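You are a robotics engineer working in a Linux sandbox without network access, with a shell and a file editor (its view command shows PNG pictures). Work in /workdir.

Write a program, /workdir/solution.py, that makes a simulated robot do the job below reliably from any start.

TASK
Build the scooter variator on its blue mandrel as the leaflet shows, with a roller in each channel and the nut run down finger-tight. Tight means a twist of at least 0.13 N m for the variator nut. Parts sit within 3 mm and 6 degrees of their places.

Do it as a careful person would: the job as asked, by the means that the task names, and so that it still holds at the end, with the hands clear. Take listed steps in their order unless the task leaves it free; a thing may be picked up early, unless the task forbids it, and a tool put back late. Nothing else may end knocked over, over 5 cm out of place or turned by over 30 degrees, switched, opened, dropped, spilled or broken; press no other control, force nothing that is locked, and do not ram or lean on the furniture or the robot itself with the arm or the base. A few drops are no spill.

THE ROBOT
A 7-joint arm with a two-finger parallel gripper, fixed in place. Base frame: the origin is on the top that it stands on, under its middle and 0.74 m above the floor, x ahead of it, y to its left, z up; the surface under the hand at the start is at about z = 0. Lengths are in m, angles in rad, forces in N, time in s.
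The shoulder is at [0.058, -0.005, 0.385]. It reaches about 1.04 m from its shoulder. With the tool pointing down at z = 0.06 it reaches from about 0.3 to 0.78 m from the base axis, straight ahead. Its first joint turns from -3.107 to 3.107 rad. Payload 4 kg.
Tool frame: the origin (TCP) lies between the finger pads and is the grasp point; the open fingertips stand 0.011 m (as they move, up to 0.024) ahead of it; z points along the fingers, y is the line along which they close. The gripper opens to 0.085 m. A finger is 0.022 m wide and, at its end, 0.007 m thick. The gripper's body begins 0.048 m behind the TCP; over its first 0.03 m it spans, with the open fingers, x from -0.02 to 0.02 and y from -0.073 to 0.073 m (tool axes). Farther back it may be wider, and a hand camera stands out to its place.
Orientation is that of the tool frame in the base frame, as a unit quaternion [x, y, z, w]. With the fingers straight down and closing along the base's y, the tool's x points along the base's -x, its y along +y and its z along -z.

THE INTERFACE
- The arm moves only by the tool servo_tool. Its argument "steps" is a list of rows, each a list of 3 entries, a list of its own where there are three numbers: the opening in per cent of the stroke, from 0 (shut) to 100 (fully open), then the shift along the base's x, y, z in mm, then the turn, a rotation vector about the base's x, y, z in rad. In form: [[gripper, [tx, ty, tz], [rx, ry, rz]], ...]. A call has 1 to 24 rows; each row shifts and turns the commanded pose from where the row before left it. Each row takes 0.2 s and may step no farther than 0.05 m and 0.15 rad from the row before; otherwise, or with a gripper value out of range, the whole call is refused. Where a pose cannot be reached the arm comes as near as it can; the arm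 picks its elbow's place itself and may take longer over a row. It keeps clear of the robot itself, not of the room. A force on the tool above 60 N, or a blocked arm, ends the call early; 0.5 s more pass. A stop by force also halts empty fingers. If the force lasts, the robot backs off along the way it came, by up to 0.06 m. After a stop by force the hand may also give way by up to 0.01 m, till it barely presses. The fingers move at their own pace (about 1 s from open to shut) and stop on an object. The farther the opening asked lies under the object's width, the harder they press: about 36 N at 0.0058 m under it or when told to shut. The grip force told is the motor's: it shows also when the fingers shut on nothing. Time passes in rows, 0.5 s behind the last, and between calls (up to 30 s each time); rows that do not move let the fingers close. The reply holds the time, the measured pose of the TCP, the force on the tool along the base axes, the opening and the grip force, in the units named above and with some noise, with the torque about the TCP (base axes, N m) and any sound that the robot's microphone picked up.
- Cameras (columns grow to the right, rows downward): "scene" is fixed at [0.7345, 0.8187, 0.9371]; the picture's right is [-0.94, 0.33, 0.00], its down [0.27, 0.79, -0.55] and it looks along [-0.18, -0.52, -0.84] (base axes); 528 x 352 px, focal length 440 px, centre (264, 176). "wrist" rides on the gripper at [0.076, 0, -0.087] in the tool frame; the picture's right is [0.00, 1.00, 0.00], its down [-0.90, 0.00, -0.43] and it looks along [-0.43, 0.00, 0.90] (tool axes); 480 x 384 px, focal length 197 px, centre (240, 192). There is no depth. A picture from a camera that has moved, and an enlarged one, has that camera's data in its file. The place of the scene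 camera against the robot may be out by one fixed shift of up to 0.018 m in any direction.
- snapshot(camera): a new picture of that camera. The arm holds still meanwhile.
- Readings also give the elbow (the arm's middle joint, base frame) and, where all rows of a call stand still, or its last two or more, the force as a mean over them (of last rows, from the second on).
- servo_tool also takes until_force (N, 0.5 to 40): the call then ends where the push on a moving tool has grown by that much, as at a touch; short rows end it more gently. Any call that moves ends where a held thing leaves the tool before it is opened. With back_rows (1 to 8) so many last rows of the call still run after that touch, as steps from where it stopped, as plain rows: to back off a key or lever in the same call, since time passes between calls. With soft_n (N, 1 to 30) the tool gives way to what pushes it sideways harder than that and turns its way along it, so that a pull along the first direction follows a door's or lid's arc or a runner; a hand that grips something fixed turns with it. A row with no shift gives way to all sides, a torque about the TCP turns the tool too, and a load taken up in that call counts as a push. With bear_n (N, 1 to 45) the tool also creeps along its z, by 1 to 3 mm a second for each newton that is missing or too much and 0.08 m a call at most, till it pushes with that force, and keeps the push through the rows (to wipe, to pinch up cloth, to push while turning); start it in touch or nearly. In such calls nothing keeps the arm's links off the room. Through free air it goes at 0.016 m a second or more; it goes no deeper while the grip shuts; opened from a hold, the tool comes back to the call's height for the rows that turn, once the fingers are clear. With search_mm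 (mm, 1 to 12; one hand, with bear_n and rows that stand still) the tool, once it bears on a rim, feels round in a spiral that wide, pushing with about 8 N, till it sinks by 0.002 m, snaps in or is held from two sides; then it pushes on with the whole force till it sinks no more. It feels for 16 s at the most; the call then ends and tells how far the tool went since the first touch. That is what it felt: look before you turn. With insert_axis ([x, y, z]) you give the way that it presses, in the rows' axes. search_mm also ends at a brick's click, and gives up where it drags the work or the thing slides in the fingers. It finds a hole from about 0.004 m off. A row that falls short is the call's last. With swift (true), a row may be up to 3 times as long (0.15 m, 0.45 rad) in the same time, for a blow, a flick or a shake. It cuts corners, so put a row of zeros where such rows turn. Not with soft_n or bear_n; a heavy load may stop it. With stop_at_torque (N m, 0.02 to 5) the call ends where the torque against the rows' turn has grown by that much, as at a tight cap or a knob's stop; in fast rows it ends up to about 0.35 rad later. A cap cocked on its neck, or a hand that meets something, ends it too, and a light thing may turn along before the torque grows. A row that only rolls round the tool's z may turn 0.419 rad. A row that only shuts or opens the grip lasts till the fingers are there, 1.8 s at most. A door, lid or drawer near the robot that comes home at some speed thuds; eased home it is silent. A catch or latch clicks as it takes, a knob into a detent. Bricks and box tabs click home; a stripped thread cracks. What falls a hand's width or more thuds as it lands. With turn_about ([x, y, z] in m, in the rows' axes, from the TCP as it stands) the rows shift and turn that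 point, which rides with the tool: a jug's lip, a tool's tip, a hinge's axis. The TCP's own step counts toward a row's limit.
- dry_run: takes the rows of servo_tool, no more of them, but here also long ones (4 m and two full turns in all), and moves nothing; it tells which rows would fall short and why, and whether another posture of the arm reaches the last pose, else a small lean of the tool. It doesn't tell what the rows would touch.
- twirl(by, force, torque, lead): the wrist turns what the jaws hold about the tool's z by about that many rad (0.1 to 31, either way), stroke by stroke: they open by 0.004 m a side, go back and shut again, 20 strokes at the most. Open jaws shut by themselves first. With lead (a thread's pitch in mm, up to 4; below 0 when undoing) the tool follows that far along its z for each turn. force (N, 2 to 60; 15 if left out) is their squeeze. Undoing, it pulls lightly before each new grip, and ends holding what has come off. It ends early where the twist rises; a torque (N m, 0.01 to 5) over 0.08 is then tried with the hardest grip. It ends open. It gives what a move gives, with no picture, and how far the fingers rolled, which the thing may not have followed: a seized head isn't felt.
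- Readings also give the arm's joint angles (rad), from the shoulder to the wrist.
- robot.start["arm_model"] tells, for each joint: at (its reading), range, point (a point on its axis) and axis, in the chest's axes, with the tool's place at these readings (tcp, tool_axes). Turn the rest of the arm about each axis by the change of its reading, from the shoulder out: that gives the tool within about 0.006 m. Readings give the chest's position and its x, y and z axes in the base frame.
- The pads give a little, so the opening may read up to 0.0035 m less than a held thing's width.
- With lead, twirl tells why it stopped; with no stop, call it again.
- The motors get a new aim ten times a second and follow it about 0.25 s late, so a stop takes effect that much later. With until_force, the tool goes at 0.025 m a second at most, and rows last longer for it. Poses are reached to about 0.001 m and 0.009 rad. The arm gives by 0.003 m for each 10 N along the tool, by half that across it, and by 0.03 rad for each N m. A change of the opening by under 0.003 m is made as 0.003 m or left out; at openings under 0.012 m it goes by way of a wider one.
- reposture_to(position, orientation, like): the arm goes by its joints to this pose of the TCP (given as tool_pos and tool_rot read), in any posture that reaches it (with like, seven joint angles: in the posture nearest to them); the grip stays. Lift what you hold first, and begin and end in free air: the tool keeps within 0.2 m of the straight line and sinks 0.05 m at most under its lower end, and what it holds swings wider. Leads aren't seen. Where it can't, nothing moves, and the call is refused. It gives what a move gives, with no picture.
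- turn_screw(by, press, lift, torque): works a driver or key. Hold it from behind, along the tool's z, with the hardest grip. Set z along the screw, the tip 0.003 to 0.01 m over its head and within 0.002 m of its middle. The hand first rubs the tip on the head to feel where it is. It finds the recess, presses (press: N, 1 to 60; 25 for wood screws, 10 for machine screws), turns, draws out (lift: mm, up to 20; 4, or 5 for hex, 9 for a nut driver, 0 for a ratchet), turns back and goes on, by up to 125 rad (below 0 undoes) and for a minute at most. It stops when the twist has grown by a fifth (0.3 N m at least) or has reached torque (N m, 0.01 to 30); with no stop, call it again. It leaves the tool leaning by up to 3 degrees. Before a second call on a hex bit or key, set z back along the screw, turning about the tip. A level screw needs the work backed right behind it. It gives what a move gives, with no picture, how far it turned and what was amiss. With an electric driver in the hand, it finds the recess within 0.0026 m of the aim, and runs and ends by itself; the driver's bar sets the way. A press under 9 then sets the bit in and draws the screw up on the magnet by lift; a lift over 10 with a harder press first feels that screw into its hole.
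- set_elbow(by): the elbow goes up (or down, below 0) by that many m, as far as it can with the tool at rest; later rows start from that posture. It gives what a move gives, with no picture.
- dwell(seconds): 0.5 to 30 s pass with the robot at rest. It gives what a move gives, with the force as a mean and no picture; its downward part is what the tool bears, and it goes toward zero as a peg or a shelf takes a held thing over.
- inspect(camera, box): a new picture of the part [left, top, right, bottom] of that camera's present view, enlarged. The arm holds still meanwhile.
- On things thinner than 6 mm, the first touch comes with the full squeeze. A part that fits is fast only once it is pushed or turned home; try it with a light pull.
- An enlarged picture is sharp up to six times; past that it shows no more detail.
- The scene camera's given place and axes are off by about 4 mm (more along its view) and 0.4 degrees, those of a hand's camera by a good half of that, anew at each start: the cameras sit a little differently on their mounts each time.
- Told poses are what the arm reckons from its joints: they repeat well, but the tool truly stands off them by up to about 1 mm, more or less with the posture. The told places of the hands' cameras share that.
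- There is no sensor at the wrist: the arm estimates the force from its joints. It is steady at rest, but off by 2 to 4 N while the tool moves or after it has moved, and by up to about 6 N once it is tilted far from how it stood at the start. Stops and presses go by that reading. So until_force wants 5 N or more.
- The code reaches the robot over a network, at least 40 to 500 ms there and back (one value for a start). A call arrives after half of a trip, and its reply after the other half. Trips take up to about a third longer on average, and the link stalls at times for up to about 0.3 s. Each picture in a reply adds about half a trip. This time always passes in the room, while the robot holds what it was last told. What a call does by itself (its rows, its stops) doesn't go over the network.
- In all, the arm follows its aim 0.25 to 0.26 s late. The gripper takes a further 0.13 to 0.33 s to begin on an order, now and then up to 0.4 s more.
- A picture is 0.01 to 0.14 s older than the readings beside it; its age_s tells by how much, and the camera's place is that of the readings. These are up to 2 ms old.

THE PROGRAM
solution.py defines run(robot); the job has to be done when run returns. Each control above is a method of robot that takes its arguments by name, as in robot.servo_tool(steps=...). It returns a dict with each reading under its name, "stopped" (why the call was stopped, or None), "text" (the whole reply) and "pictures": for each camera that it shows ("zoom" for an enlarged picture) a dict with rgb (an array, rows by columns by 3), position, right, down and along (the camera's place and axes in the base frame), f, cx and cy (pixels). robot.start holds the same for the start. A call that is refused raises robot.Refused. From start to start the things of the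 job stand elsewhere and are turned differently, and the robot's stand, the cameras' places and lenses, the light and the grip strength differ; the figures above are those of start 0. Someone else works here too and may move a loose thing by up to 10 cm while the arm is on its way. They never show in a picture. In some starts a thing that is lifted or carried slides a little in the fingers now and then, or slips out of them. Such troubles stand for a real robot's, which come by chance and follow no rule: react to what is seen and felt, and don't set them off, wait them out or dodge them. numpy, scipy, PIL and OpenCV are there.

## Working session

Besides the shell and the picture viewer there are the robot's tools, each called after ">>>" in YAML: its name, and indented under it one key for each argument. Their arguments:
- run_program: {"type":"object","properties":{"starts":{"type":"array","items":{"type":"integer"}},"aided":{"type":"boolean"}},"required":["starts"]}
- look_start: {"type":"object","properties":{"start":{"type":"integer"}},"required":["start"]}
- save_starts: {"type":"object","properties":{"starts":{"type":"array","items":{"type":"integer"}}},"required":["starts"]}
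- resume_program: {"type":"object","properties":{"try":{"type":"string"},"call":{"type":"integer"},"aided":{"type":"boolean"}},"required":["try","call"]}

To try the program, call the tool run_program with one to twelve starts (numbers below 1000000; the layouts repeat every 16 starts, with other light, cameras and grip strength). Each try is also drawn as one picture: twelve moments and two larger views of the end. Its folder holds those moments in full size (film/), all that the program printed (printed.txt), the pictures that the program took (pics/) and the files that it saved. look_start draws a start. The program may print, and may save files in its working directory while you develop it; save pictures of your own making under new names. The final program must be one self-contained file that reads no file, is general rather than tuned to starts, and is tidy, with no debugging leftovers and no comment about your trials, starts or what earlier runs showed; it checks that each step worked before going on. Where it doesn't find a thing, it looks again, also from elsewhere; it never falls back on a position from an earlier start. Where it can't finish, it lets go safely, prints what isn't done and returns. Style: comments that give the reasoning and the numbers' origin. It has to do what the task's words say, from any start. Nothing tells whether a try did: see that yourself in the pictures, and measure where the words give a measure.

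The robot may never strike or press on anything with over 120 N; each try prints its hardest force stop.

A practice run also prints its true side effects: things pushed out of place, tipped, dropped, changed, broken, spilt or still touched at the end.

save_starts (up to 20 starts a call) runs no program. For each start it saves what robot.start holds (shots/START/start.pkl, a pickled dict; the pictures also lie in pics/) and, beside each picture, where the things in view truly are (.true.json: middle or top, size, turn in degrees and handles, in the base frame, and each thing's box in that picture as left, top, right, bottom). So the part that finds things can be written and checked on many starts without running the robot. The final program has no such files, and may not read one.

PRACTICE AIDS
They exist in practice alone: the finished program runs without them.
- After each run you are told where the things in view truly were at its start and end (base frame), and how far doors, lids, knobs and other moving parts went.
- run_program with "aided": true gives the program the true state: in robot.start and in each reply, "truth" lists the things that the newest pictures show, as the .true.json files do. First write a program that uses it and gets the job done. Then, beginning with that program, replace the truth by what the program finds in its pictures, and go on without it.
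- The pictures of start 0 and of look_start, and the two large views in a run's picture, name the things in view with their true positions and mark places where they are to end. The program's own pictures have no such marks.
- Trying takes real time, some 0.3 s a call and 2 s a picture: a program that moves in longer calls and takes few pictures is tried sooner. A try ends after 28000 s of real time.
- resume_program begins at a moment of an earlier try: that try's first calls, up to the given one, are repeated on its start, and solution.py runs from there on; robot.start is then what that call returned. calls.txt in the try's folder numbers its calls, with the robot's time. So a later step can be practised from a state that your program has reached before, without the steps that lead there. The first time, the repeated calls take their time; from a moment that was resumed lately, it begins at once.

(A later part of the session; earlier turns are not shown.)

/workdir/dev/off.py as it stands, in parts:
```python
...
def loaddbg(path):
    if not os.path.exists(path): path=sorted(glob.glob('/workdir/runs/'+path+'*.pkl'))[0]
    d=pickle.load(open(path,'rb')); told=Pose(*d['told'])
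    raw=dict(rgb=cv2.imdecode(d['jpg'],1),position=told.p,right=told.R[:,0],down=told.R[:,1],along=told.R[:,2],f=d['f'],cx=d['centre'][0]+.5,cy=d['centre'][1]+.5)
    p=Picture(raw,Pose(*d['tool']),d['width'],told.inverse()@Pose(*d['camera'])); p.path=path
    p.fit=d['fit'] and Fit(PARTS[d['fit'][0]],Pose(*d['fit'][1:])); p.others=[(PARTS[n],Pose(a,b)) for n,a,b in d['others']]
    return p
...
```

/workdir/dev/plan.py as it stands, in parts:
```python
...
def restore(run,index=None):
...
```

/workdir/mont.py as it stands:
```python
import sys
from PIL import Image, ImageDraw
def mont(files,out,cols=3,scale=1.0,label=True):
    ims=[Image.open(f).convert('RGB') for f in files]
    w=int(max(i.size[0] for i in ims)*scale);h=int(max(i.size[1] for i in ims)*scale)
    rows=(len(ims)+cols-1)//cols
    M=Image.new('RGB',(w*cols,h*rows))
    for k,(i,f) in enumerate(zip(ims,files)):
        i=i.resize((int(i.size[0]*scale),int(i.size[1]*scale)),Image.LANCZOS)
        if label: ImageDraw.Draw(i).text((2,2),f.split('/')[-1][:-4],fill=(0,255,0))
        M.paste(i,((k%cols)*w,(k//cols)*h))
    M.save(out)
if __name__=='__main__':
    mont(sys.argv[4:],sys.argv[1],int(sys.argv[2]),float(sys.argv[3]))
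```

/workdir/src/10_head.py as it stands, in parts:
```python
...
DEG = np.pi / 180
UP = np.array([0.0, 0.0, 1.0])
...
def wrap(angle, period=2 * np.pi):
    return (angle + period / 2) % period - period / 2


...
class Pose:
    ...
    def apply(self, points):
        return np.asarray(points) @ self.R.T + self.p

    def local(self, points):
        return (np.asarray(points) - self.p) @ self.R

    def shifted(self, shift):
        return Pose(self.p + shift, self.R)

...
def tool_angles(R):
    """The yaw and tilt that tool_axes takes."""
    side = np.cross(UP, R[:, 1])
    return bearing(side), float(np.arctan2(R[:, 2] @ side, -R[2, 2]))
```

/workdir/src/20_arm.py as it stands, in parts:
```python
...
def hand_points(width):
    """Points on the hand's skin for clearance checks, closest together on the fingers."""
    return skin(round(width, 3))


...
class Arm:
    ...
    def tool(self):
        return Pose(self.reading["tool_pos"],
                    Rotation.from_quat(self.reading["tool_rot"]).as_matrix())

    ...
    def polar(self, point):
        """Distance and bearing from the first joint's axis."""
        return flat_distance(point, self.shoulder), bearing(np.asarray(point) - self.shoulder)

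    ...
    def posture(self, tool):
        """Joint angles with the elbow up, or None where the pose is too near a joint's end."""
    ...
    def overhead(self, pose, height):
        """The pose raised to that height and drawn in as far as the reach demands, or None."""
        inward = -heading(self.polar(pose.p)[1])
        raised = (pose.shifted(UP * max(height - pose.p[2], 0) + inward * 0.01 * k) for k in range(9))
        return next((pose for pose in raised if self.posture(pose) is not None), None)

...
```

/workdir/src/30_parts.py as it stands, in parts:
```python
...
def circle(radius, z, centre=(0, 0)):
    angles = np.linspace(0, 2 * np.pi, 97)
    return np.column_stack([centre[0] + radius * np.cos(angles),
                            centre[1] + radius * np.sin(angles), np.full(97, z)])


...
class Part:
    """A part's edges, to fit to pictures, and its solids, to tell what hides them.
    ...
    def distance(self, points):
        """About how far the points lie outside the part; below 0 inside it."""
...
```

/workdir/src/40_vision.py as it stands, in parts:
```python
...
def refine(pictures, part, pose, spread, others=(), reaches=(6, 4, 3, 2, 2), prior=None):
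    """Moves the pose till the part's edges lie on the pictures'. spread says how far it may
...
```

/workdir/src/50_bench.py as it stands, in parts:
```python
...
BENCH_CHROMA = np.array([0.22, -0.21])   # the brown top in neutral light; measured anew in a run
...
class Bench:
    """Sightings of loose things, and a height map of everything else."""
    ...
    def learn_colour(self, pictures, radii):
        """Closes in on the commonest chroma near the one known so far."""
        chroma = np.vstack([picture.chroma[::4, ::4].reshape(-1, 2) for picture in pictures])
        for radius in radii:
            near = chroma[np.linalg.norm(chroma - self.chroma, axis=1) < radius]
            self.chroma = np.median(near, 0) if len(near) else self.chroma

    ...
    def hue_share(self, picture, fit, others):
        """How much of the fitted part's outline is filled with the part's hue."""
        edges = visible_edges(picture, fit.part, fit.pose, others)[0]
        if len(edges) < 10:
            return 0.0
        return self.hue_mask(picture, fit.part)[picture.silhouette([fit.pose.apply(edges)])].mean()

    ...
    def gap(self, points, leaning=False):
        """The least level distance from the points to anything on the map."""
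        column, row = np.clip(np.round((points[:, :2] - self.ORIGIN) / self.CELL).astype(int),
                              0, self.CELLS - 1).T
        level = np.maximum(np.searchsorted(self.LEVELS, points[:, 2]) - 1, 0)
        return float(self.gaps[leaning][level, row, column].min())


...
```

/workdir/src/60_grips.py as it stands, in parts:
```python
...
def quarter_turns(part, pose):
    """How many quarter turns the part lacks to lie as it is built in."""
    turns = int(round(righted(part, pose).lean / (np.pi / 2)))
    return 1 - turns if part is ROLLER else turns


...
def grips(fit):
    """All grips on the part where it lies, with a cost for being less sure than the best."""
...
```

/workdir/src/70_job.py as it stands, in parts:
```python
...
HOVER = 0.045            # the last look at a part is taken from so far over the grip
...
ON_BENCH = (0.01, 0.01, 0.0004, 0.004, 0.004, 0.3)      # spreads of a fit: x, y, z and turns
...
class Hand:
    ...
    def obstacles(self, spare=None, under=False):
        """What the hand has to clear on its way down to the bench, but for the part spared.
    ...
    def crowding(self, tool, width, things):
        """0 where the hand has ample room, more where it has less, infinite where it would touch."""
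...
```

View /tmp/m.png

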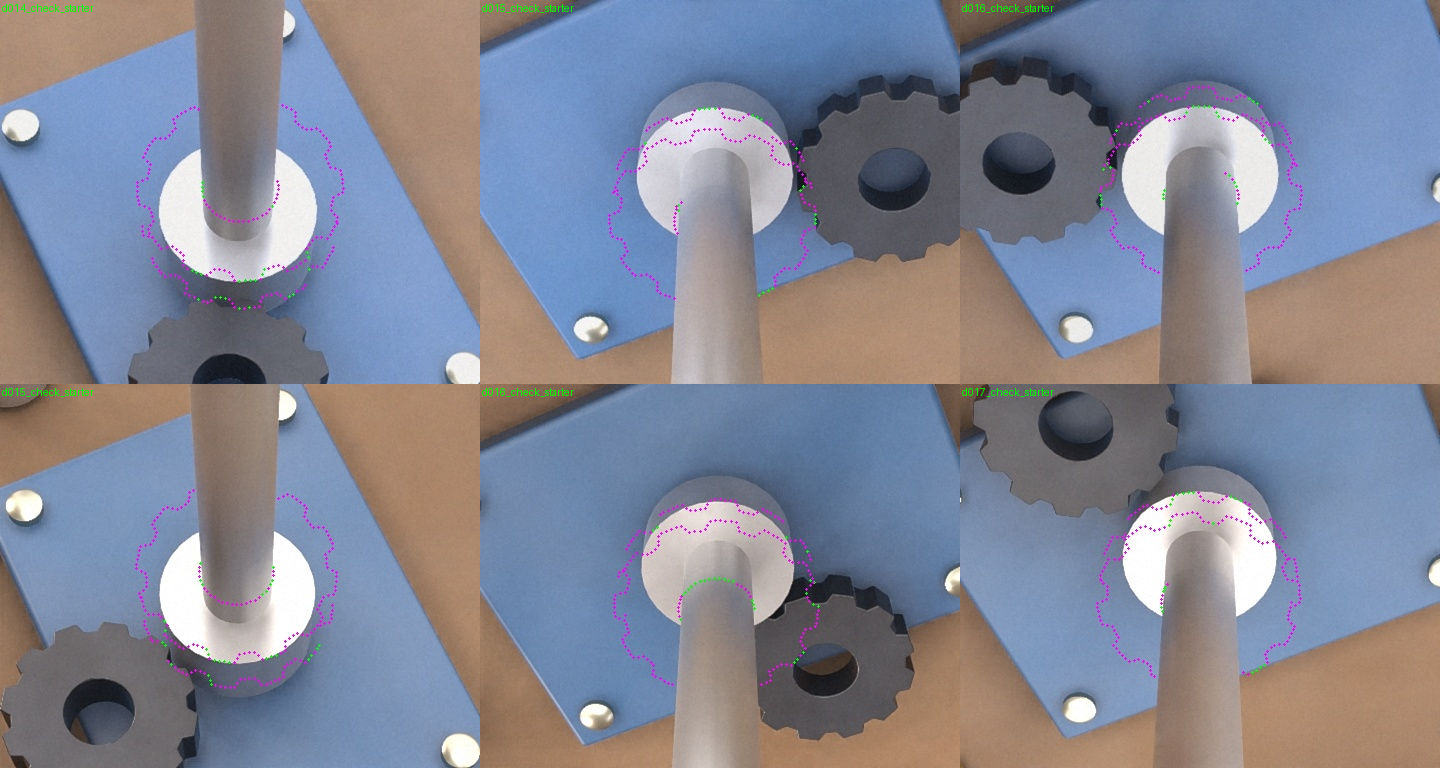

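```bash
cd /workdir && grep -v '^  go' runs/032_start119/log.txt | grep -v REFUSED | cut -c1-150 | tail -42 | head -30; grep -v '^  go' runs/032_start115/log.txt | grep -n -m3 -A22 'ROOM slide' | cut -c1-150 | head -40
```

```text
  grip cost 0.0307 yaw/tilt -54.3 0 open 0.027 turn None r 0.382
  d081_hover_roller 0.869 at [372.8 219.3 11.2] [0.39 -0.10 0.58]
  lower  miss [0.42 0.56 0.21] [0.2, 2.1, 1.8]
  closed 15.2 for 15 33
  d082_hand_roller 0.996 at [218.2 484.0 114.3] [0.03 0.00 -0.13] [-0.65 -9.2 0.25] 
  d083_turn_sliding 0.955 at [245.2 499.8 88.0] -0.0898 [0.27 -0.11 66.9]
  lower  miss [-0.19 0.30 -0.35] [-0.7, -0.1, 3.3]
  reached 6.76 over seat; left -0.355
  d084_turn_sliding 0.957 at [245.2 499.7 87.7] 0.0771 [0.29 -0.24 66.7]
  d085_check_roller 0.795 at [220.8 485.5 90.1] [0.0 0.0 0.0]
  off [-0.41 -0.36 2.4] -150
STATE 9 call 576
== roller 0 t 1045
  d086_find_roller 0.685 at [406.3 708.8 10.2] 0.293 []
  grip cost 3.68 yaw/tilt 24.5 20 open 0.027 turn None r 0.781
  d087_hover_roller 0.925 at [405.7 708.8 10.9] [-0.55 0.00 0.73]
  lower  miss [-0.18 -0.34 -0.55] [-0.4, 2.3, 2.2]
  closed 14.8 for 15 32.7
SETBACK it slipped out at [336.5 626.8 97.9]
== roller 1 t 1086
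  d088_find_roller 0.742 at [413.5 656.5 10.1] 0.349 []
  d089_locate_roller 0.723 at [413.7 656.4 9.6] True 89.4
  d090_locate_roller 0.723 at [413.7 656.4 9.6] True 89.4
  grip cost 0.96 yaw/tilt 150 -5 open 0.027 turn None r 0.744
  d091_hover_roller 0.909 at [412.5 656.4 11.1] [-0.96 -0.07 0.98]
  lower  miss [0.27 0.40 -0.23] [0.1, 1.3, 0.9]
  closed 14.8 for 15 32.4
  d092_hand_roller 0.984 at [246.0 529.5 113.9] [0.34 0.06 -0.10] [0.05 -0.11 -0.21] 
  d093_turn_sliding 0.921 at [245.3 499.7 87.7] -0.0726 [0.34 -0.26 66.7]
  lower  miss [0.58 0.12 0.01] [-0.7, 0.3, 1.7]
15:ROOM slide guide 56.3 0
16-  grip cost 1.45 yaw/tilt 122 -10 open 0.03 turn None r 0.6
17-  d012_hover_slide 0.862 at [599.9 261.2 8.0] [-0.09 -0.23 0.03]
18-  lower  miss [0.16 0.28 0.23] [-0.4, 1.1, 1.0]
19-  closed 18.1 for 18 24.6
20-  aside [0.46 0.31 0.03] -10
21-INJECT drop at [587.8 265.2 96.3]
22-  d013_find_roller 0.827 at [665.9 146.9 10.3] 0.455 []
23-  grip cost 4.13 yaw/tilt 126 20 open 0.027 turn None r 0.628
24-ROOM roller 76.5 None
25-  d014_find_roller 0.809 at [549.8 246.5 10.4] 0.462 []
26-  grip cost 5.57 yaw/tilt -10.7 15 open 0.0348 turn 0 r 0.543
27-ROOM roller 88.9 0
28-  grip cost 4.96 yaw/tilt 4.43 0 open 0.026 turn 0 r 0.548
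29-  d015_hover_roller 0.00351 at [546.6 236.6 16.3] [-3.1 -9.9 6.0]
30-  d016_find_roller 0.81 at [729.5 206.7 10.3] 0.426 []
31-  grip cost 5.2 yaw/tilt -35.5 -5 open 0.0348 turn 0 r 0.703
32-ROOM roller 96.8 0
33-  grip cost 0.475 yaw/tilt 39.4 0 open 0.027 turn None r 0.701
34-  d017_hover_roller 0.865 at [729.6 207.2 11.0] [0.02 0.55 0.74]
35-  lower  miss [0.14 -0.41 0.29] [-0.8, 0.2, -0.1]
36-  closed 14.7 for 15 24.5
37-  aside [0.45 0.31 0.03] 0
```

```bash
cd /workdir && grep -v '^  go' runs/032_start119/log.txt | grep -v REFUSED | cut -c1-150 | tail -12; grep sightings runs/032_start119/log.txt | cut -c1-900; echo; grep -v '^  go' runs/032_start115/log.txt | grep -A62 'STATE 14' | cut -c1-130; grep -c . runs/032_start115/log.txt
```

```text
  reached 4.89 over seat; left 0.00551
  d094_turn_sliding 0.94 at [245.2 499.7 87.6] -0.514 [0.31 -0.24 66.6]
  d095_check_roller 0.694 at [246.1 527.9 90.0] [0.95 0.89 0.0]
  off [0.63 0.49 2.3] 90
STATE 10 call 642
== roller 0 t 1169
  d096_find_roller 0.516 at [492.6 270.7 7.5] 0.121 [('copper shim', 0.46), ('nut', 0.93)]
  d097_find_roller 0.588 at [308.2 274.8 7.9] 0.182 [('nut', 0.55)]
  d098_find_roller 0.658 at [492.5 271.4 7.4] 0.24 [('copper shim', 0.47), ('nut', 0.91)]
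  d099_find_roller 0.574 at [308.7 274.8 8.1] 0.169 [('nut', 0.41)]
  d100_find_roller 0.54 at [492.7 270.8 7.5] 0.143 [('copper shim', 0.45), ('nut', 0.95)]
  d101_find_roller 0.503 at [46.4 560.3 10.0] 0.124 [('copper shim', 0.14), ('nut', 0.27)]
sightings [('spacer', 289, 263), ('slide', 365, 328), ('nut', 492, 269), ('roller', 371, 219), ('washer', 128, 363), ('drive', 400, -130), ('drive', 403, -151), ('drive', 181, -124), ('slide', 304, 472), ('copper', 105, 418), ('roller', 284, 388), ('finned', 210, -7), ('drive', 223, 359), ('nut', 92, 494), ('ramp', 90, 541), ('roller', 315, 547), ('starter', 323, 614), ('slide', 434, 443), ('roller', 430, 482), ('roller', 382, 410), ('roller', 406, 708), ('finned', 287, 740), ('finned', 64, 722)]

1502
```

```bash
cd /workdir && grep -n 'STATE' runs/032_start115/log.txt | tail -3;  grep -v '^  go' runs/032_start115/log.txt | grep -A58 'STATE 12' | cut -c1-130; python mont.py /tmp/m.png 3 1 runs/032_start119/d097*.jpg runs/032_start119/d099*.jpg runs/032_start119/d096*.jpg
```

```text
543:STATE 10 call 607
597:STATE 11 call 670
653:STATE 12 call 729
STATE 12 call 729
== slide guide 0 t 1306
  d103_find_slide 0.889 at [516.3 216.8 6.9] 0.36 []
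  grip cost 0.00615 yaw/tilt 25.8 45 open 0.03 turn -1.57 r 0.488
  d104_hover_slide 0.928 at [515.8 216.3 6.7] [-0.50 -0.48 -0.18]
  lower stopped in row 6: the force on the tool changed by as much a miss [0.51 0.67 6.9] [0.4, -0.8, -0.6]
SETBACK the fingers met something at [504.1 202.5 32.9]
== slide guide 1 t 1386
  d105_find_slide 0.9 at [516.4 216.8 6.9] 0.37 []
  grip cost 3.01 yaw/tilt 25.7 45 open 0.03 turn -1.57 r 0.488
  d106_hover_slide 0.936 at [515.7 216.5 6.8] [-0.73 -0.31 -0.05]
  lower stopped in row 6: the force on the tool changed by as much a miss [0.65 0.45 4.6] [0.1, 1.2, -0.1]
SETBACK the fingers met something at [504.2 202.4 30.7]
== slide guide 2 t 1438
  d107_find_slide 0.888 at [516.4 216.9 6.9] 0.36 []
  grip cost 4.25 yaw/tilt 25 10 open 0.03 turn 0 r 0.502
  d108_hover_slide 0.864 at [515.8 216.5 6.9] [-0.60 -0.43 -0.03]
  lower  miss [-0.01 -0.54 0.38] [-0.2, -1.2, -1.7]
  closed 18.1 for 18 25.5
  aside [0.46 0.24 0.03] 10
  lower  miss [0.43 -0.03 1.9] [-0.8, 0.5, 2.2]
  d109_find_slide 0.907 at [463.8 242.4 6.9] 0.377 []
  grip cost 4.1 yaw/tilt 0.33 0 open 0.03 turn 0 r 0.471
  d110_hover_slide 0.867 at [463.3 242.0 6.9] [-0.48 -0.49 -0.03]
  lower  miss [0.15 0.05 0.02] [-1.2, 0.1, -0.8]
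  closed 18.1 for 18 25.2
  aside [0.46 0.24 0.03] 0
  lower  miss [0.70 0.05 1.6] [-2.2, 0.0, 4.1]
  d111_find_slide 0.952 at [463.7 242.3 6.9] 0.409 []
  grip cost 4.1 yaw/tilt 0.162 0 open 0.03 turn 0 r 0.471
  d112_hover_slide 0.859 at [463.2 242.0 6.7] [-0.42 -0.30 -0.16]
  lower  miss [0.66 0.08 0.37] [0.3, 0.0, -0.3]
  closed 18.1 for 18 24.9
  aside [0.46 0.24 0.02] 0
  lower  miss [0.69 0.19 1.5] [-1.1, -0.7, 3.0]
  d113_find_slide 0.931 at [463.9 242.3 6.9] 0.413 []
  grip cost 4.1 yaw/tilt 0.101 0 open 0.03 turn 0 r 0.471
  d114_hover_slide 0.858 at [463.4 241.8 6.7] [-0.49 -0.43 -0.20]
  lower  miss [0.65 0.47 0.37] [0.0, 0.0, -0.5]
  closed 18.1 for 18 24.7
  aside [0.46 0.24 0.02] 0
  lower  miss [0.62 0.01 1.5] [-0.2, -0.4, 3.3]
  d115_find_slide 0.942 at [464.3 242.7 7.0] 0.402 []
  grip cost 4.1 yaw/tilt -0.144 0 open 0.03 turn 0 r 0.472
  d116_hover_slide 0.853 at [463.7 242.3 6.8] [-0.53 -0.42 -0.17]
  lower  miss [0.07 0.39 0.50] [0.5, -0.2, -1.0]
  closed 18.1 for 18 24.7
  aside [0.46 0.24 0.03] 0
  lower  miss [0.54 0.42 1.3] [-1.2, 0.3, 3.8]
SETBACK it doesn't come to lie right at [463.4 241.5 70.6]
== slide guide 3 t 1722
  d117_find_slide 0.925 at [463.9 243.0 7.0] 0.39 []
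  grip cost 4.1 yaw/tilt -0.21 0 open 0.03 turn 0 r 0.471
  d118_hover_slide 0.87 at [463.2 242.6 6.9] [-0.70 -0.34 -0.09]
  lower  miss [-0.13 0.09 0.15] [0.8, -1.3, -0.1]
  closed 18.1 for 18 25
  aside [0.46 0.24 0.02] 0
  lower  miss [0.61 -0.16 1.3] [-0.2, -0.8, 2.6]
  d119_find_slide 0.92 at [464.3 242.7 6.9] 0.386 []
```

View /tmp/m.png

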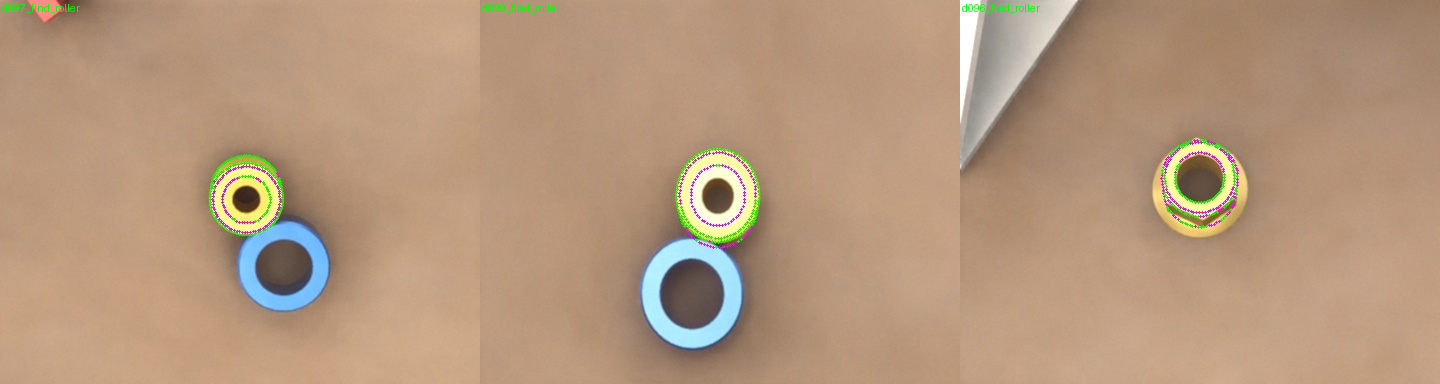

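```bash
cd /workdir && cat dev/off.py; cat dev/plan2.py | head -40
```

```text
"offline helpers"
import sys,glob,json,os,time
src=''.join(open(f).read() for f in sorted(glob.glob('/workdir/src/*.py')))
exec(compile(src,'solution','exec'))
from PIL import Image
np.set_printoptions(precision=4,suppress=True,linewidth=200)
NOM=Pose(CAMERA_AT,np.column_stack([[0,1,0],[-np.cos(CAMERA_DIP),0,-np.sin(CAMERA_DIP)],[-np.sin(CAMERA_DIP),0,np.cos(CAMERA_DIP)]]))
def loadpic(path,width=0.085,mount=Pose(np.zeros(3))):
    path=path.replace('.png','')
    j=json.load(open(path+'.json')); d={k:(np.array(v) if isinstance(v,list) else v) for k,v in j.items()}
    d['rgb']=np.array(Image.open(path+'.png').convert('RGB'))
    cam=Pose(d['position'],np.column_stack([d['right'],d['down'],d['along']]))
    p=Picture(d,cam@NOM.inverse(),width,mount); p.path=path; return p
def overlay(pic,part,pose,others=(),s=1,text=''):
    im=cv2.resize(pic.rgb.astype(np.uint8),None,fx=s,fy=s,interpolation=cv2.INTER_CUBIC)
    if pose is not None:
        P,T=visible_edges(pic,part,pose,others)
        if len(P):
            px,n=edge_normals(pic,pose,P,T); o,su=match_edges(pic,px,n,3)
            for u,a,b in zip((px+0.5)*s-0.5,o,su):
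                cv2.circle(im,(int(round(u[0])),int(round(u[1]))),1 if s>1 else 0,(0,255,0) if b>0.5 and abs(a)<1.6 else (255,0,255),-1)
    cv2.putText(im,text,(3,14),0,0.5,(255,255,255),1)
    return im
def sheet(ims,out='/workdir/pics/a.png',cols=4,scale=1):
    ims=list(ims)
    while len(ims)%cols: ims.append(ims[0]*0)
    M=np.vstack([np.hstack(ims[i:i+cols]) for i in range(0,len(ims),cols)])
    if scale!=1: M=cv2.resize(M,None,fx=scale,fy=scale,interpolation=cv2.INTER_AREA)
    Image.fromarray(M).save(out)
def truth(s):
    T={}
    for c in ('scene','wrist'):
        for t in json.load(open(f'/workdir/shots/{s%16}/pics/000_{c}.true.json'))['things']: T[(t['name'],tuple(t['centre']))]=t
    return list(T.values())
import pickle
PARTS={p.name:p for p in (MANDREL,REST,*LOOKS)}
def loaddbg(path):
    if not os.path.exists(path): path=sorted(glob.glob('/workdir/runs/'+path+'*.pkl'))[0]
    d=pickle.load(open(path,'rb')); told=Pose(*d['told'])
    raw=dict(rgb=cv2.imdecode(d['jpg'],1),position=told.p,right=told.R[:,0],down=told.R[:,1],along=told.R[:,2],f=d['f'],cx=d['centre'][0]+.5,cy=d['centre'][1]+.5)
    p=Picture(raw,Pose(*d['tool']),d['width'],told.inverse()@Pose(*d['camera'])); p.path=path
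    p.fit=d['fit'] and Fit(PARTS[d['fit'][0]],Pose(*d['fit'][1:])); p.others=[(PARTS[n],Pose(a,b)) for n,a,b in d['others']]
    return p
def crop(pic,point,half,s,items=(),text=''):
    "enlarged crop round a 3D point with (part,pose) edges drawn"
    c=pic.project(point); A=np.array([[s,0,half*s-c[0]*s],[0,s,half*s-c[1]*s]])
    im=cv2.warpAffine(pic.rgb.astype(np.uint8),A,(int(2*half*s),)*2,flags=cv2.INTER_CUBIC)
    for k,(part,pose) in enumerate(items):
        P=pose.apply(visible_edges(pic,part,pose)[0]) if isinstance(part,Part) else pose.apply(part)
        for u in (pic.project(P)-c+half)*s: cv2.circle(im,(int(round(u[0])),int(round(u[1]))),1,[(0,255,0),(0,255,255),(255,0,255)][k%3],-1)
    cv2.putText(im,text,(3,14),0,0.5,(255,255,255),1)
    return im
from plan import *
for a in sys.argv[1:]:
    run,d,*i=a.split('/'); p=loaddbg(run+'/'+d)
    for idx in ([int(i[0])] if i else [None,0]):
        J=restore(run,idx); t=time.time()
        g=J.choose_grip(p.fit,lambda g:0.0)
        print(a,idx,p.fit.part.name,p.fit.middle,'dist',round(flat_distance(p.fit.middle,J.mandrel.p)/MM),'->',g and (g.turn_over,np.round(np.array(tool_angles(g.tool.R))/DEG),g.opening),round(time.time()-t,1))
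```

```bash
cd /workdir/dev && cat > t_rol2.py <<'E'
from off import *
import random
def variant(circles):
    edges = [circle(r, z) for r, end in circles for z in (end, 15 - end)]
    return Part("roller", 10, 15, edges, [(3.9, 10, 10, 0.8, 14.2), (3.9, 9.2, 9.2, 0, 15)], walls=[(10, 0.8, 14.2)])
V={'now':((10, 0.8), (9.2, 0), (6.5, 0)),'+bore':((10, 0.8), (9.2, 0), (6.5, 0),(3.9,0)),'no9.2':((10, 0.8), (6.5, 0),(3.9,0)),'9.2+b':((10, 0.8), (9.2, 0),(3.9,0))}
V={k:variant(v) for k,v in V.items()}
fs=sorted(glob.glob('/workdir/runs/0[23]*/d*_find_roller.pkl')+glob.glob('/workdir/runs/019*/d*_find_roller.pkl'))
rows=[]
B=Bench()
for f in fs:
    p=loaddbg(f)
    if not p.fit: continue
    end=abs(p.fit.pose.R[2,2])>0.7
    if not end and random.random()>0.25: continue
    sh=[refine([p],v,p.fit.pose,ON_BENCH,p.others,(3,2,2)).share for v in V.values()]
    B.chroma=BENCH_CHROMA; B.learn_colour([p],(0.2,0.12,0.08))
    h=B.hue_share(p,p.fit,p.others)
    rows.append((end,*sh,h))
    if end: print(f[14:-16],np.round(sh,2),round(h,2))
r=np.array(rows); m=(r[:,0]==0)&(r[:,1]>0.55)
print(list(V)); print('lying',m.sum(),np.percentile(r[m,1:],[5,25,50],axis=0).round(2))
E
python t_rol2.py
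```

```text
019_start10/d069 [0.59 0.53 0.55 0.48] 0.77
019_start10/d071 [0.64 0.57 0.55 0.51] 0.77
019_start10/d073 [0.63 0.57 0.58 0.5 ] 0.76
019_start10/d075 [0.61 0.53 0.55 0.48] 0.76
019_start10/d077 [0.69 0.62 0.61 0.55] 0.76
019_start10/d079 [0.59 0.55 0.55 0.48] 0.77
019_start12/d072 [0.66 0.58 0.61 0.51] 0.72
019_start13/d069 [0.57 0.49 0.52 0.43] 0.79
019_start13/d071 [0.62 0.56 0.58 0.48] 0.78
019_start13/d073 [0.55 0.49 0.5  0.41] 0.78
019_start13/d075 [0.56 0.49 0.52 0.42] 0.79
019_start13/d077 [0.59 0.53 0.53 0.48] 0.78
019_start15/d046 [0.89 0.9  0.88 0.97] 0.92
020_start10/d067 [0.67 0.61 0.62 0.54] 0.76
020_start17/d098 [0.5  0.45 0.5  0.41] 0.79
020_start17/d100 [0.51 0.48 0.48 0.41] 0.78
020_start17/d102 [0.56 0.51 0.53 0.47] 0.78
020_start17/d104 [0.53 0.46 0.5  0.4 ] 0.79
020_start23/d070 [0.56 0.51 0.55 0.45] 0.8
020_start23/d071 [0.89 0.9  0.97 0.91] 0.97
020_start23/d073 [0.7  0.72 0.83 0.78] 0.95
020_start31/d042 [0.6  0.65 0.72 0.77] 0.92
020_start4/d044 [0.68 0.71 0.73 0.84] 0.96
020_start4/d046 [0.69 0.72 0.76 0.85] 0.96
020_start4/d048 [0.67 0.69 0.76 0.82] 0.96
020_start4/d050 [0.75 0.77 0.8  0.86] 0.97
020_start4/d076 [0.81 0.82 0.8  0.93] 0.63
020_start4/d078 [0.72 0.75 0.82 0.83] 0.96
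021_start100/d062 [0.62 0.65 0.81 0.69] 0.94
021_start100/d064 [0.7  0.72 0.85 0.75] 0.95
021_start103/d075 [0.62 0.55 0.57 0.46] 0.78
021_start103/d077 [0.68 0.59 0.61 0.52] 0.71
021_start106/d071 [0.72 0.67 0.69 0.62] 0.76
021_start106/d073 [0.72 0.65 0.66 0.58] 0.71
021_start106/d075 [0.72 0.65 0.66 0.58] 0.69
021_start106/d077 [0.73 0.69 0.71 0.63] 0.76
021_start106/d079 [0.72 0.67 0.69 0.62] 0.74
021_start106/d081 [0.72 0.65 0.63 0.58] 0.76
021_start106/d083 [0.75 0.68 0.67 0.61] 0.76
021_start106/d085 [0.63 0.58 0.61 0.54] 0.86
021_start106/d087 [0.71 0.66 0.69 0.6 ] 0.76
021_start106/d089 [0.73 0.65 0.67 0.59] 0.76
021_start111/d074 [0.74 0.77 0.82 0.82] 0.94
021_start111/d088 [0.59 0.54 0.49 0.5 ] 0.78
021_start111/d089 [0.69 0.65 0.63 0.58] 0.77
021_start111/d090 [0.65 0.58 0.59 0.52] 0.82
021_start111/d091 [0.6  0.54 0.57 0.49] 0.79
032_start115/d076 [0.79 0.8  0.84 0.9 ] 1.0
032_start116/d066 [0.72 0.75 0.83 0.82] 0.95
032_start116/d068 [0.8  0.82 0.9  0.84] 0.95
032_start116/d070 [0.8  0.81 0.92 0.83] 0.95
032_start116/d090 [0.63 0.54 0.55 0.45] 0.73
032_start119/d096 [0.53 0.47 0.55 0.44] 0.79
032_start119/d097 [0.59 0.63 0.84 0.66] 0.94
032_start119/d098 [0.64 0.55 0.57 0.52] 0.72
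032_start119/d099 [0.58 0.63 0.71 0.71] 0.52
032_start119/d100 [0.55 0.5  0.56 0.46] 0.31
032_start122/d077 [0.81 0.83 0.79 0.93] 0.6
032_start122/d079 [0.78 0.82 0.79 0.91] 0.6
['now', '+bore', 'no9.2', '9.2+b']
lying 84 [[0.68 0.68 0.65 0.65 0.74]
 [0.77 0.76 0.71 0.74 1.  ]
 [0.8  0.79 0.75 0.78 1.  ]]
```

```bash
cd /workdir/dev && cat plan.py | head -40; grep -h -B4 'fingers met something' ../runs/0[123]*/log.txt | grep -v '^  go' | grep 'lower' | cut -c1-140; echo; for f in ../runs/0[123]*/log.txt; do grep -v '^  go' $f | grep -B3 'fingers met' | grep 'grip cost' | sed "s|^|${f:8:14} |"; done
```

```text
"replays the grip planner offline"
from off import *
import zlib,collections
def log(*a): print(*a)
def dbg(*a): pass
import builtins; builtins.log=log; builtins.dbg=dbg
class Fake:
    class Refused(Exception): pass
    def __init__(s,n): s.start=pickle.load(open(f'/workdir/shots/{n%16}/start.pkl','rb'))
    def dry_run(s,**k): return {}
def restore(run,index=None):
    files=sorted(glob.glob(f'/workdir/runs/{run}/state_*.bin')); f=files[-1] if index is None else f'/workdir/runs/{run}/state_{index:02d}.bin'
    st=pickle.loads(zlib.decompress(open(f,'rb').read()))
    J=Job(Fake(int(run.split('start')[1])))
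    J.mandrel=Pose(*st['mandrel']); J.built=[(PARTS[n],Pose(*w)) for n,w in st['built']]
    B=J.bench; B.chroma=st['chroma']; B.gaps=[g.astype(np.float32) for g in st['gaps']]
    B.heights=Bench.LEVELS[np.minimum((B.gaps[0]<=0).sum(0),len(Bench.LEVELS)-1)]
    for d in st['sightings']:
        s=Sighting(0,0,0); s.__dict__.update(d); B.sightings.append(s)
    return J
def why(J,fit,verbose=False):
    things=J.obstacles(spare=fit); C=collections.Counter(); ok=[]
    for g in grips(fit):
        pts=g.tool.apply(hand_points(g.width+0.006)); yaw,tilt=tool_angles(g.tool.R)
        r=None
        if pts[:,2].min()<0: r='floor'
        elif J.arm.posture(g.tool) is None: r='posture'
        else:
            for part,pose in things:
                if part.distance(pose.local(pts)).min()<0.0005: r='%s(%.0f,%.0f)'%(part.name,pose.p[0]/MM,pose.p[1]/MM); break
            if not r and J.bench.gap(pts,leaning=True)<=0.002: r='map'
            if not r and not J.arm.overhead(g.tool,TRAVEL_HEIGHTS[0]): r='overhead'
        C[(round(wrap(yaw-J.arm.polar(g.tool.p)[1])/DEG),r or 'OK')]+=1
        if not r: ok.append((round(wrap(yaw-J.arm.polar(g.tool.p)[1])/DEG),round(tilt/DEG)))
    for k,v in sorted(C.items()): print('   ',k,v)
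    print('   ok',ok)
if __name__=='__main__':
    for a in sys.argv[1:]:
        run,d,*i=a.split('/'); J=restore(run,int(i[0]) if i else None); p=loaddbg(run+'/'+d); print(a,p.fit.part.name,p.fit.middle,J.arm.polar(p.fit.middle)); why(J,p.fit)
  lower  miss [0.26 0.42 2.4] [-0.3, -2.3, 5.1]
  lower  miss [0.63 0.35 3.8] [2.7, -0.8, 4.4]
  lower stopped in row 6: the force on the tool changed by as much a miss [0.49 0.23 5.5] [0.4, 0.4, 2.1]
  lower  miss [1.1 0.38 2.3] [-0.4, -0.1, 5.7]
  lower stopped in row 6: the force on the tool changed by as much a miss [0.51 0.67 6.9] [0.4, -0.8, -0.6]
  lower stopped in row 6: the force on the tool changed by as much a miss [0.65 0.45 4.6] [0.1, 1.2, -0.1]
  lower stopped in row 6: the force on the tool changed by as much a miss [0.81 0.01 5.1] [-1.4, 0.0, -0.1]

019_start13/lo   grip cost 0.972 yaw/tilt 81 10 open 0.027 turn None r 0.694
020_start13/lo   grip cost 6.25 yaw/tilt -20 30 open 0.0348 turn 0 r 0.743
020_start4/log   grip cost 2.83 yaw/tilt 161 -40 open 0.026 turn 1.57 r 0.702
020_start4/log   grip cost 2.5 yaw/tilt 13.5 45 open 0.026 turn -1.57 r 0.701
032_start115/l   grip cost 0.00615 yaw/tilt 25.8 45 open 0.03 turn -1.57 r 0.488
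032_start115/l   grip cost 3.01 yaw/tilt 25.7 45 open 0.03 turn -1.57 r 0.488
032_start122/l   grip cost 0.0153 yaw/tilt -40.6 45 open 0.032 turn -1.57 r 0.398
```

```bash
cd /workdir/dev && for f in ../runs/0[123]*/log.txt; do grep -v '^  go' $f | grep -A2 'grip cost.*turn -\?1.57' | grep -v '^--' | grep -v hover| paste - - | sed "s|^|${f:8:13} |" | cut -c1-200 | sed 's/stopped in row \(.\): the force on the tool changed by as much a/STOP\1/; s/grip cost//; s/open [0-9.]*//'; done; grep -A12 'd104_hover' ../runs/032_start115/log.txt | head -4; grep -n -B3 'fingers' ../runs/032_start115/calls.txt | head; python plan.py 032_start115/d109/12 | cut -c1-300 | tail -50 | grep -v 'OK' | head -20
```

```text
018_start15/l    0.0104 yaw/tilt 33.6 45  turn -1.57 r 0.449	  lower  miss [-0.23 0.74 -0.37] [3.0, 0.5, 2.6]
018_start15/l    1.04 yaw/tilt -101 30  turn -1.57 r 0.384	  lower  miss [0.51 0.37 -0.26] [2.2, 1.3, 0.7]
019_start15/l    0.0112 yaw/tilt 34.8 45  turn -1.57 r 0.449	  lower  miss [0.35 -0.09 -0.26] [3.9, -0.8, 2.1]
019_start3/lo    1.37 yaw/tilt 63.4 -30  turn 1.57 r 0.528	  lower  miss [0.08 -0.03 0.10] [0.0, -1.3, -1.4]
020_start17/l    3.03 yaw/tilt 61.3 45  turn -1.57 r 0.555	  lower  miss [0.08 -0.35 -0.20] [-0.7, 1.9, -0.1]
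020_start17/l    0.294 yaw/tilt -113 -35  turn 1.57 r 0.621	  lower  miss [0.80 -0.33 -0.28] [-1.5, 1.1, -0.1]
020_start23/l    0.000273 yaw/tilt 5.43 45  turn -1.57 r 0.484	  lower  miss [0.06 0.34 0.15] [-3.7, -0.5, -2.7]
020_start31/l    0.0116 yaw/tilt 35.4 45  turn -1.57 r 0.448	  lower  miss [-0.15 0.13 0.54] [3.2, 1.5, -1.6]
020_start4/lo    2.83 yaw/tilt 161 -40  turn 1.57 r 0.702	  lower STOP6 miss [0.49 0.23 5.5] [0.4, 0.4, 2.1]
020_start4/lo    2.5 yaw/tilt 13.5 45  turn -1.57 r 0.701	  lower  miss [1.1 0.38 2.3] [-0.4, -0.1, 5.7]
020_start4/lo    0.00552 yaw/tilt 24.4 45  turn -1.57 r 0.454	SETBACK it isn't where it was at [-8.1 449.4 72.1]
020_start4/lo    0.0125 yaw/tilt 36.8 45  turn -1.57 r 0.449	  lower  miss [0.43 -0.15 -0.60] [0.8, 1.5, 1.2]
020_start4/lo    0.000411 yaw/tilt -6.66 45  turn -1.57 r 0.613	  lower  miss [-0.07 0.51 0.15] [0.6, 1.9, 1.3]
021_start100/    8.14e-05 yaw/tilt -2.97 45  turn -1.57 r 0.512	  lower  miss [0.28 0.13 0.28] [0.2, -0.3, 0.9]
021_start111/    0.344 yaw/tilt -28.9 45  turn -1.57 r 0.448	  lower  miss [-0.18 -0.60 -0.44] [0.4, -2.7, -0.3]
032_start115/    0.00382 yaw/tilt 20 45  turn -1.57 r 0.518	  lower  miss [0.13 -0.00 0.03] [1.4, -0.6, -1.8]
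032_start115/    0.00615 yaw/tilt 25.8 45  turn -1.57 r 0.488	  lower STOP6 miss [0.51 0.67 6.9] [0.4, -0.8, -0.6]
032_start115/    3.01 yaw/tilt 25.7 45  turn -1.57 r 0.488	  lower STOP6 miss [0.65 0.45 4.6] [0.1, 1.2, -0.1]
032_start116/    7.67e-07 yaw/tilt 0.288 45  turn -1.57 r 0.512	  lower  miss [-0.11 0.22 -0.29] [0.1, 0.3, -0.2]
032_start116/    0.051 yaw/tilt 65.4 45  turn -1.57 r 0.49	  lower  miss [-0.11 0.22 -0.25] [0.6, -0.6, -0.3]
032_start122/    0.0153 yaw/tilt -40.6 45  turn -1.57 r 0.398	  lower STOP6 miss [0.81 0.01 5.1] [-1.4, 0.0, -0.1]
032_start122/    0.11 yaw/tilt 49.4 -40  turn 1.57 r 0.421	  lower  miss [0.34 0.33 0.27] [-0.6, 0.2, -0.6]
032_start122/    0.834 yaw/tilt -50.7 -40  turn 1.57 r 0.428	  lower  miss [0.18 0.02 -0.74] [-0.1, -0.1, -0.8]
032_start122/    0.175 yaw/tilt -0.49 -35  turn 1.57 r 0.518	  lower  miss [-0.13 -0.20 0.25] [1.2, 0.0, -0.4]
032_start124/    0.101 yaw/tilt 38.7 -40  turn 1.57 r 0.281	  lower  miss [0.03 -0.07 0.03] [-0.3, -2.8, -0.1]
032_start124/    0.334 yaw/tilt 88.4 -30  turn 1.57 r 0.44	  lower  miss [0.10 0.10 -0.52] [-0.4, 0.3, 1.3]
  d104_hover_slide 0.928 at [515.8 216.3 6.7] [-0.50 -0.48 -0.18]
  go t 1379 miss [0.01 0.27 -0.45] 0.257 j [0.20 1.1 0.11 2.3 0.68 -1.0 0.09] z 0.0537 
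  lower stopped in row 6: the force on the tool changed by as much a miss [0.51 0.67 6.9] [0.4, -0.8, -0.6]
  go t 1381 miss [0.51 0.67 6.9] 0.402 j [0.20 1.2 0.10 2.2 0.65 -1.1 0.12] z 0.026 
    (78, 'obstacle(515,216)') 6
    (92, 'obstacle(515,216)') 6
    (93, 'obstacle(515,216)') 6
    (107, 'obstacle(633,216)') 9
    (107, 'obstacle(634,216)') 15
    (108, 'obstacle(633,216)') 9
    (108, 'obstacle(634,216)') 7
    (122, 'obstacle(633,216)') 31
    (122, 'obstacle(634,216)') 21
    (134, 'posture') 24
    (136, 'mandrel(633,216)') 4
    (136, 'obstacle(634,216)') 12
    (137, 'mandrel(633,216)') 24
    (137, 'obstacle(634,216)') 8
    (137, 'posture') 8
    (149, 'posture') 12
    (150, 'posture') 12
    (151, 'mandrel(633,216)') 20
    (151, 'obstacle(634,216)') 17
    (151, 'posture') 16
```

```bash
cd /workdir && grep -v '^  go' runs/032_start122/log.txt | grep -B4 'fingers met' | grep hover;  grep -v '^  go' runs/020_start4/log.txt | grep -B4 'fingers met' | grep hover; python mont.py /tmp/m.png 3 1 runs/032_start115/d103*.jpg runs/032_start115/d104*.jpg runs/032_start115/d106*.jpg $(grep -v '^  go' runs/032_start122/log.txt | grep -B4 'fingers met' | grep -E 'hover|find' | awk '{print "runs/032_start122/"$1".jpg"}')  runs/032_start115/d109*.jpg
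```

```text
  d078_hover_roller 0.768 at [407.7 215.4 8.1] [-1.8 -0.10 0.16]
  d045_hover_roller 0.897 at [471.1 587.0 8.0] [-0.82 -0.55 0.23]
  d047_hover_roller 0.791 at [471.5 586.7 8.4] [-0.31 -0.95 0.64]
```

View /tmp/m.png

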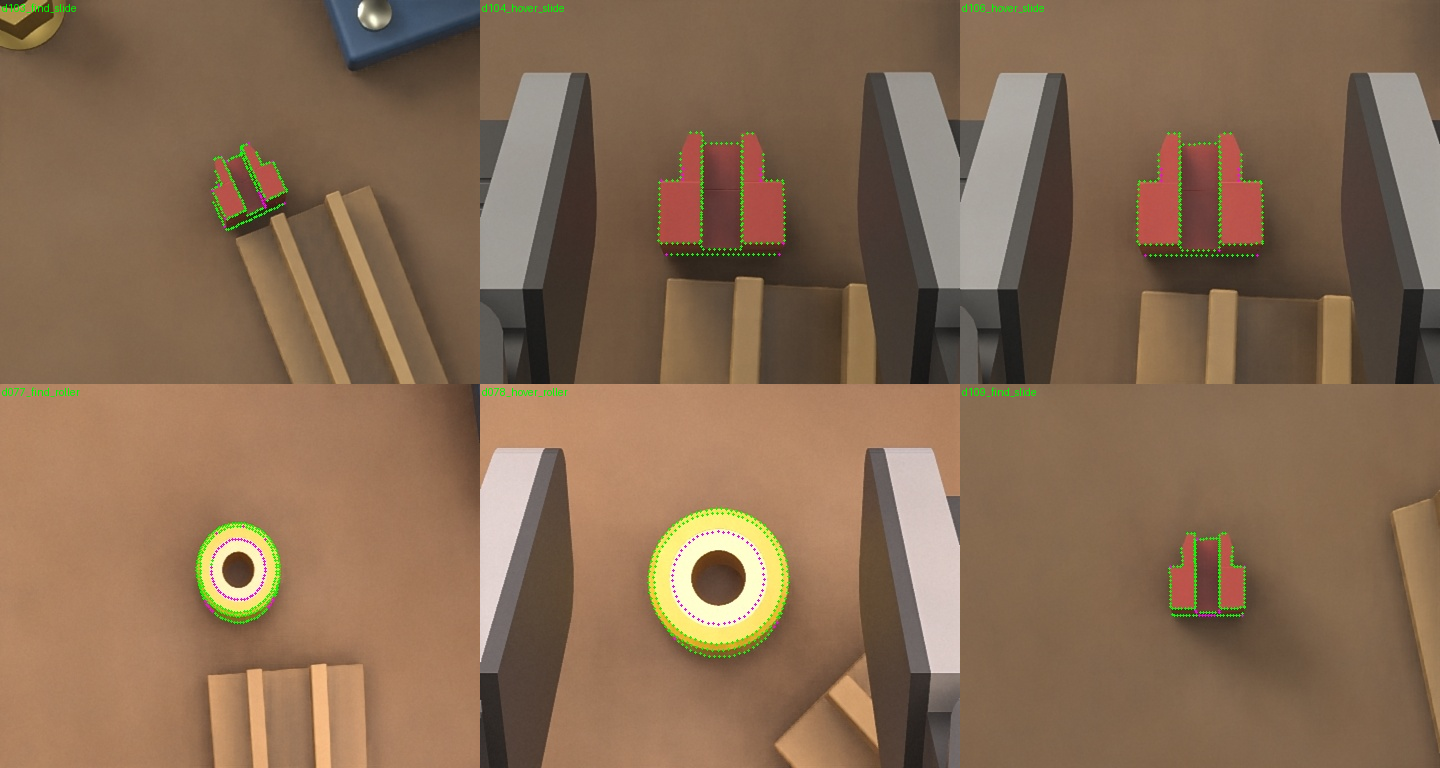

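```bash
cd /workdir/dev && cat > t_z.py <<'E'
from plan import *
J=restore('032_start115',12); p=loaddbg('032_start115/d109'); fit=p.fit
print(J.arm.polar(fit.middle), quarter_turns(fit.part,fit.pose))
things=J.obstacles(fit)
for g in grips(fit):
    if g.turn_over:
        yaw,tilt=tool_angles(g.tool.R)
        pts=g.tool.apply(hand_points(g.width+0.006))
        hit=[(part.name,pose.p[:2].round(3).tolist()) for part,pose in things if part.distance(pose.local(pts)).min()<0.0005]
        print(round(wrap(yaw-J.arm.polar(g.tool.p)[1])/DEG),round(tilt/DEG),J.arm.posture(g.tool) is not None,J.crowding(g.tool,g.width+0.006,things),J.crowding(g.tool.shifted(HOVER*UP),g.width+0.006,[]),round(J.bench.gap(pts),3),hit,bool(J.arm.overhead(g.tool,0.23)))
E
python t_z.py; grep -c dry_run ../runs/032_start115/calls.txt; grep -v '^  go' ../runs/032_start115/log.txt | grep aside | head -8
```

```text
(0.4709285867699552, 0.540797995278213) 1
-180 -40 False inf inf 0.07 [] False
-180 -35 False inf inf 0.07 [] False
-180 -30 False inf inf 0.07 [] False
0 45 False inf inf 0.07 [] False
0 50 False inf inf 0.062 [] False
0 55 False inf inf 0.062 [] False
0 60 True 0.0 inf 0.061 [] False
220
  aside [0.46 0.31 0.03] -10
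  aside [0.45 0.31 0.03] 0
  aside [0.40 0.28 0.03] -45
  aside [0.46 0.24 0.03] 10
  aside [0.46 0.24 0.03] 0
  aside [0.46 0.24 0.02] 0
  aside [0.46 0.24 0.02] 0
  aside [0.46 0.24 0.03] 0
```

```bash
cd /workdir/dev && grep -v '^  go' ../runs/032_start121/log.txt | grep -A28 'STATE 2' | cut -c1-140; ls ../runs/032_start121/*find_copper*.jpg | head -3; cd ..; python mont.py /tmp/m.png 3 1 $(ls runs/032_start121/*find_copper*.jpg | sed -n 2,3p) $(ls runs/032_start121/*locate_copper*.jpg | head -4)
```

```text
STATE 2 call 202
== copper shim 0 t 346
  d026_find_copper 0.992 at [478.6 187.2 15.0] 0.783 [('nut', 0.45)]
  d027_rest_rest 0.823 at [476.6 185.2 7.2] 44.4
  grip cost 0.833 yaw/tilt 19.5 0 open 0.0422 turn None r 0.459
  d028_hover_copper 0.911 at [477.8 186.8 14.8] [-0.82 -0.47 -0.12]
  lower  miss [-0.02 0.23 1.2] [0.6, -0.4, -1.0]
  closed 29.9 for 30.2 24.2
  d029_hand_copper 0.938 at [633.0 215.7 160.0] [-1.3 0.26 -0.42] [0.06 -0.06 -0.46] 
  lower stopped in row 9: the force on the tool changed by as much a miss [-0.83 -0.35 37.6] [1.5, 0.0, 0.4]
  reached 55.6 over seat; left 37.6
  d030_hand_copper 0.919 at [634.4 216.7 160.7] [-0.63 -0.00 -0.27] [-0.14 -21.7 -2.3] 
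  lower stopped in row 6: the force on the tool changed by as much a miss [0.70 0.62 59.1] [0.7, -0.6, -0.4]
  reached 73.1 over seat; left 59.1
  d031_hand_copper 0.672 at [634.1 216.6 162.9] [-0.36 0.07 -3.6] [3.2 17.4 1.4] SLID
  lower stopped in row 11: the force on the tool changed by as much  miss [2.5 0.72 7.3] [1.8, -1.5, 0.2]
SETBACK it slipped out at [637.6 216.9 121.7]
  d032_check_copper 0.744 at [633.2 215.5 65.4] [0.0 0.0 0.0]
  d033_check_copper 0.693 at [632.6 216.4 62.9] [0.0 0.0 0.0]
  d034_check_copper 0.757 at [633.5 215.8 63.8] [0.0 0.0 0.0]
== copper shim 1 t 441
  d035_locate_copper 0.535 at [624.6 323.3 29.7] False None
  d036_locate_copper 0.535 at [624.6 323.3 29.7] False None
  d037_find_copper 0.455 at [513.4 -47.5 0.96] 0.0917 [('roller', 0.6), ('nut', 0.96)]
  d038_find_copper 0.3 at [515.6 389.6 15.1] -0.0928 [('roller', 0.73), ('nut', 0.45)]
  d039_locate_copper 0.413 at [521.8 382.9 8.6] False None
  d040_locate_copper 0.413 at [521.8 382.9 8.6] False None
  d041_find_copper 0.344 at [613.8 344.3 15.0] -0.039 [('roller', 0.8), ('nut', 0.41)]
  d042_locate_copper 0.455 at [698.4 178.1 148.3] False None
../runs/032_start121/d026_find_copper.jpg
../runs/032_start121/d037_find_copper.jpg
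../runs/032_start121/d038_find_copper.jpg
```

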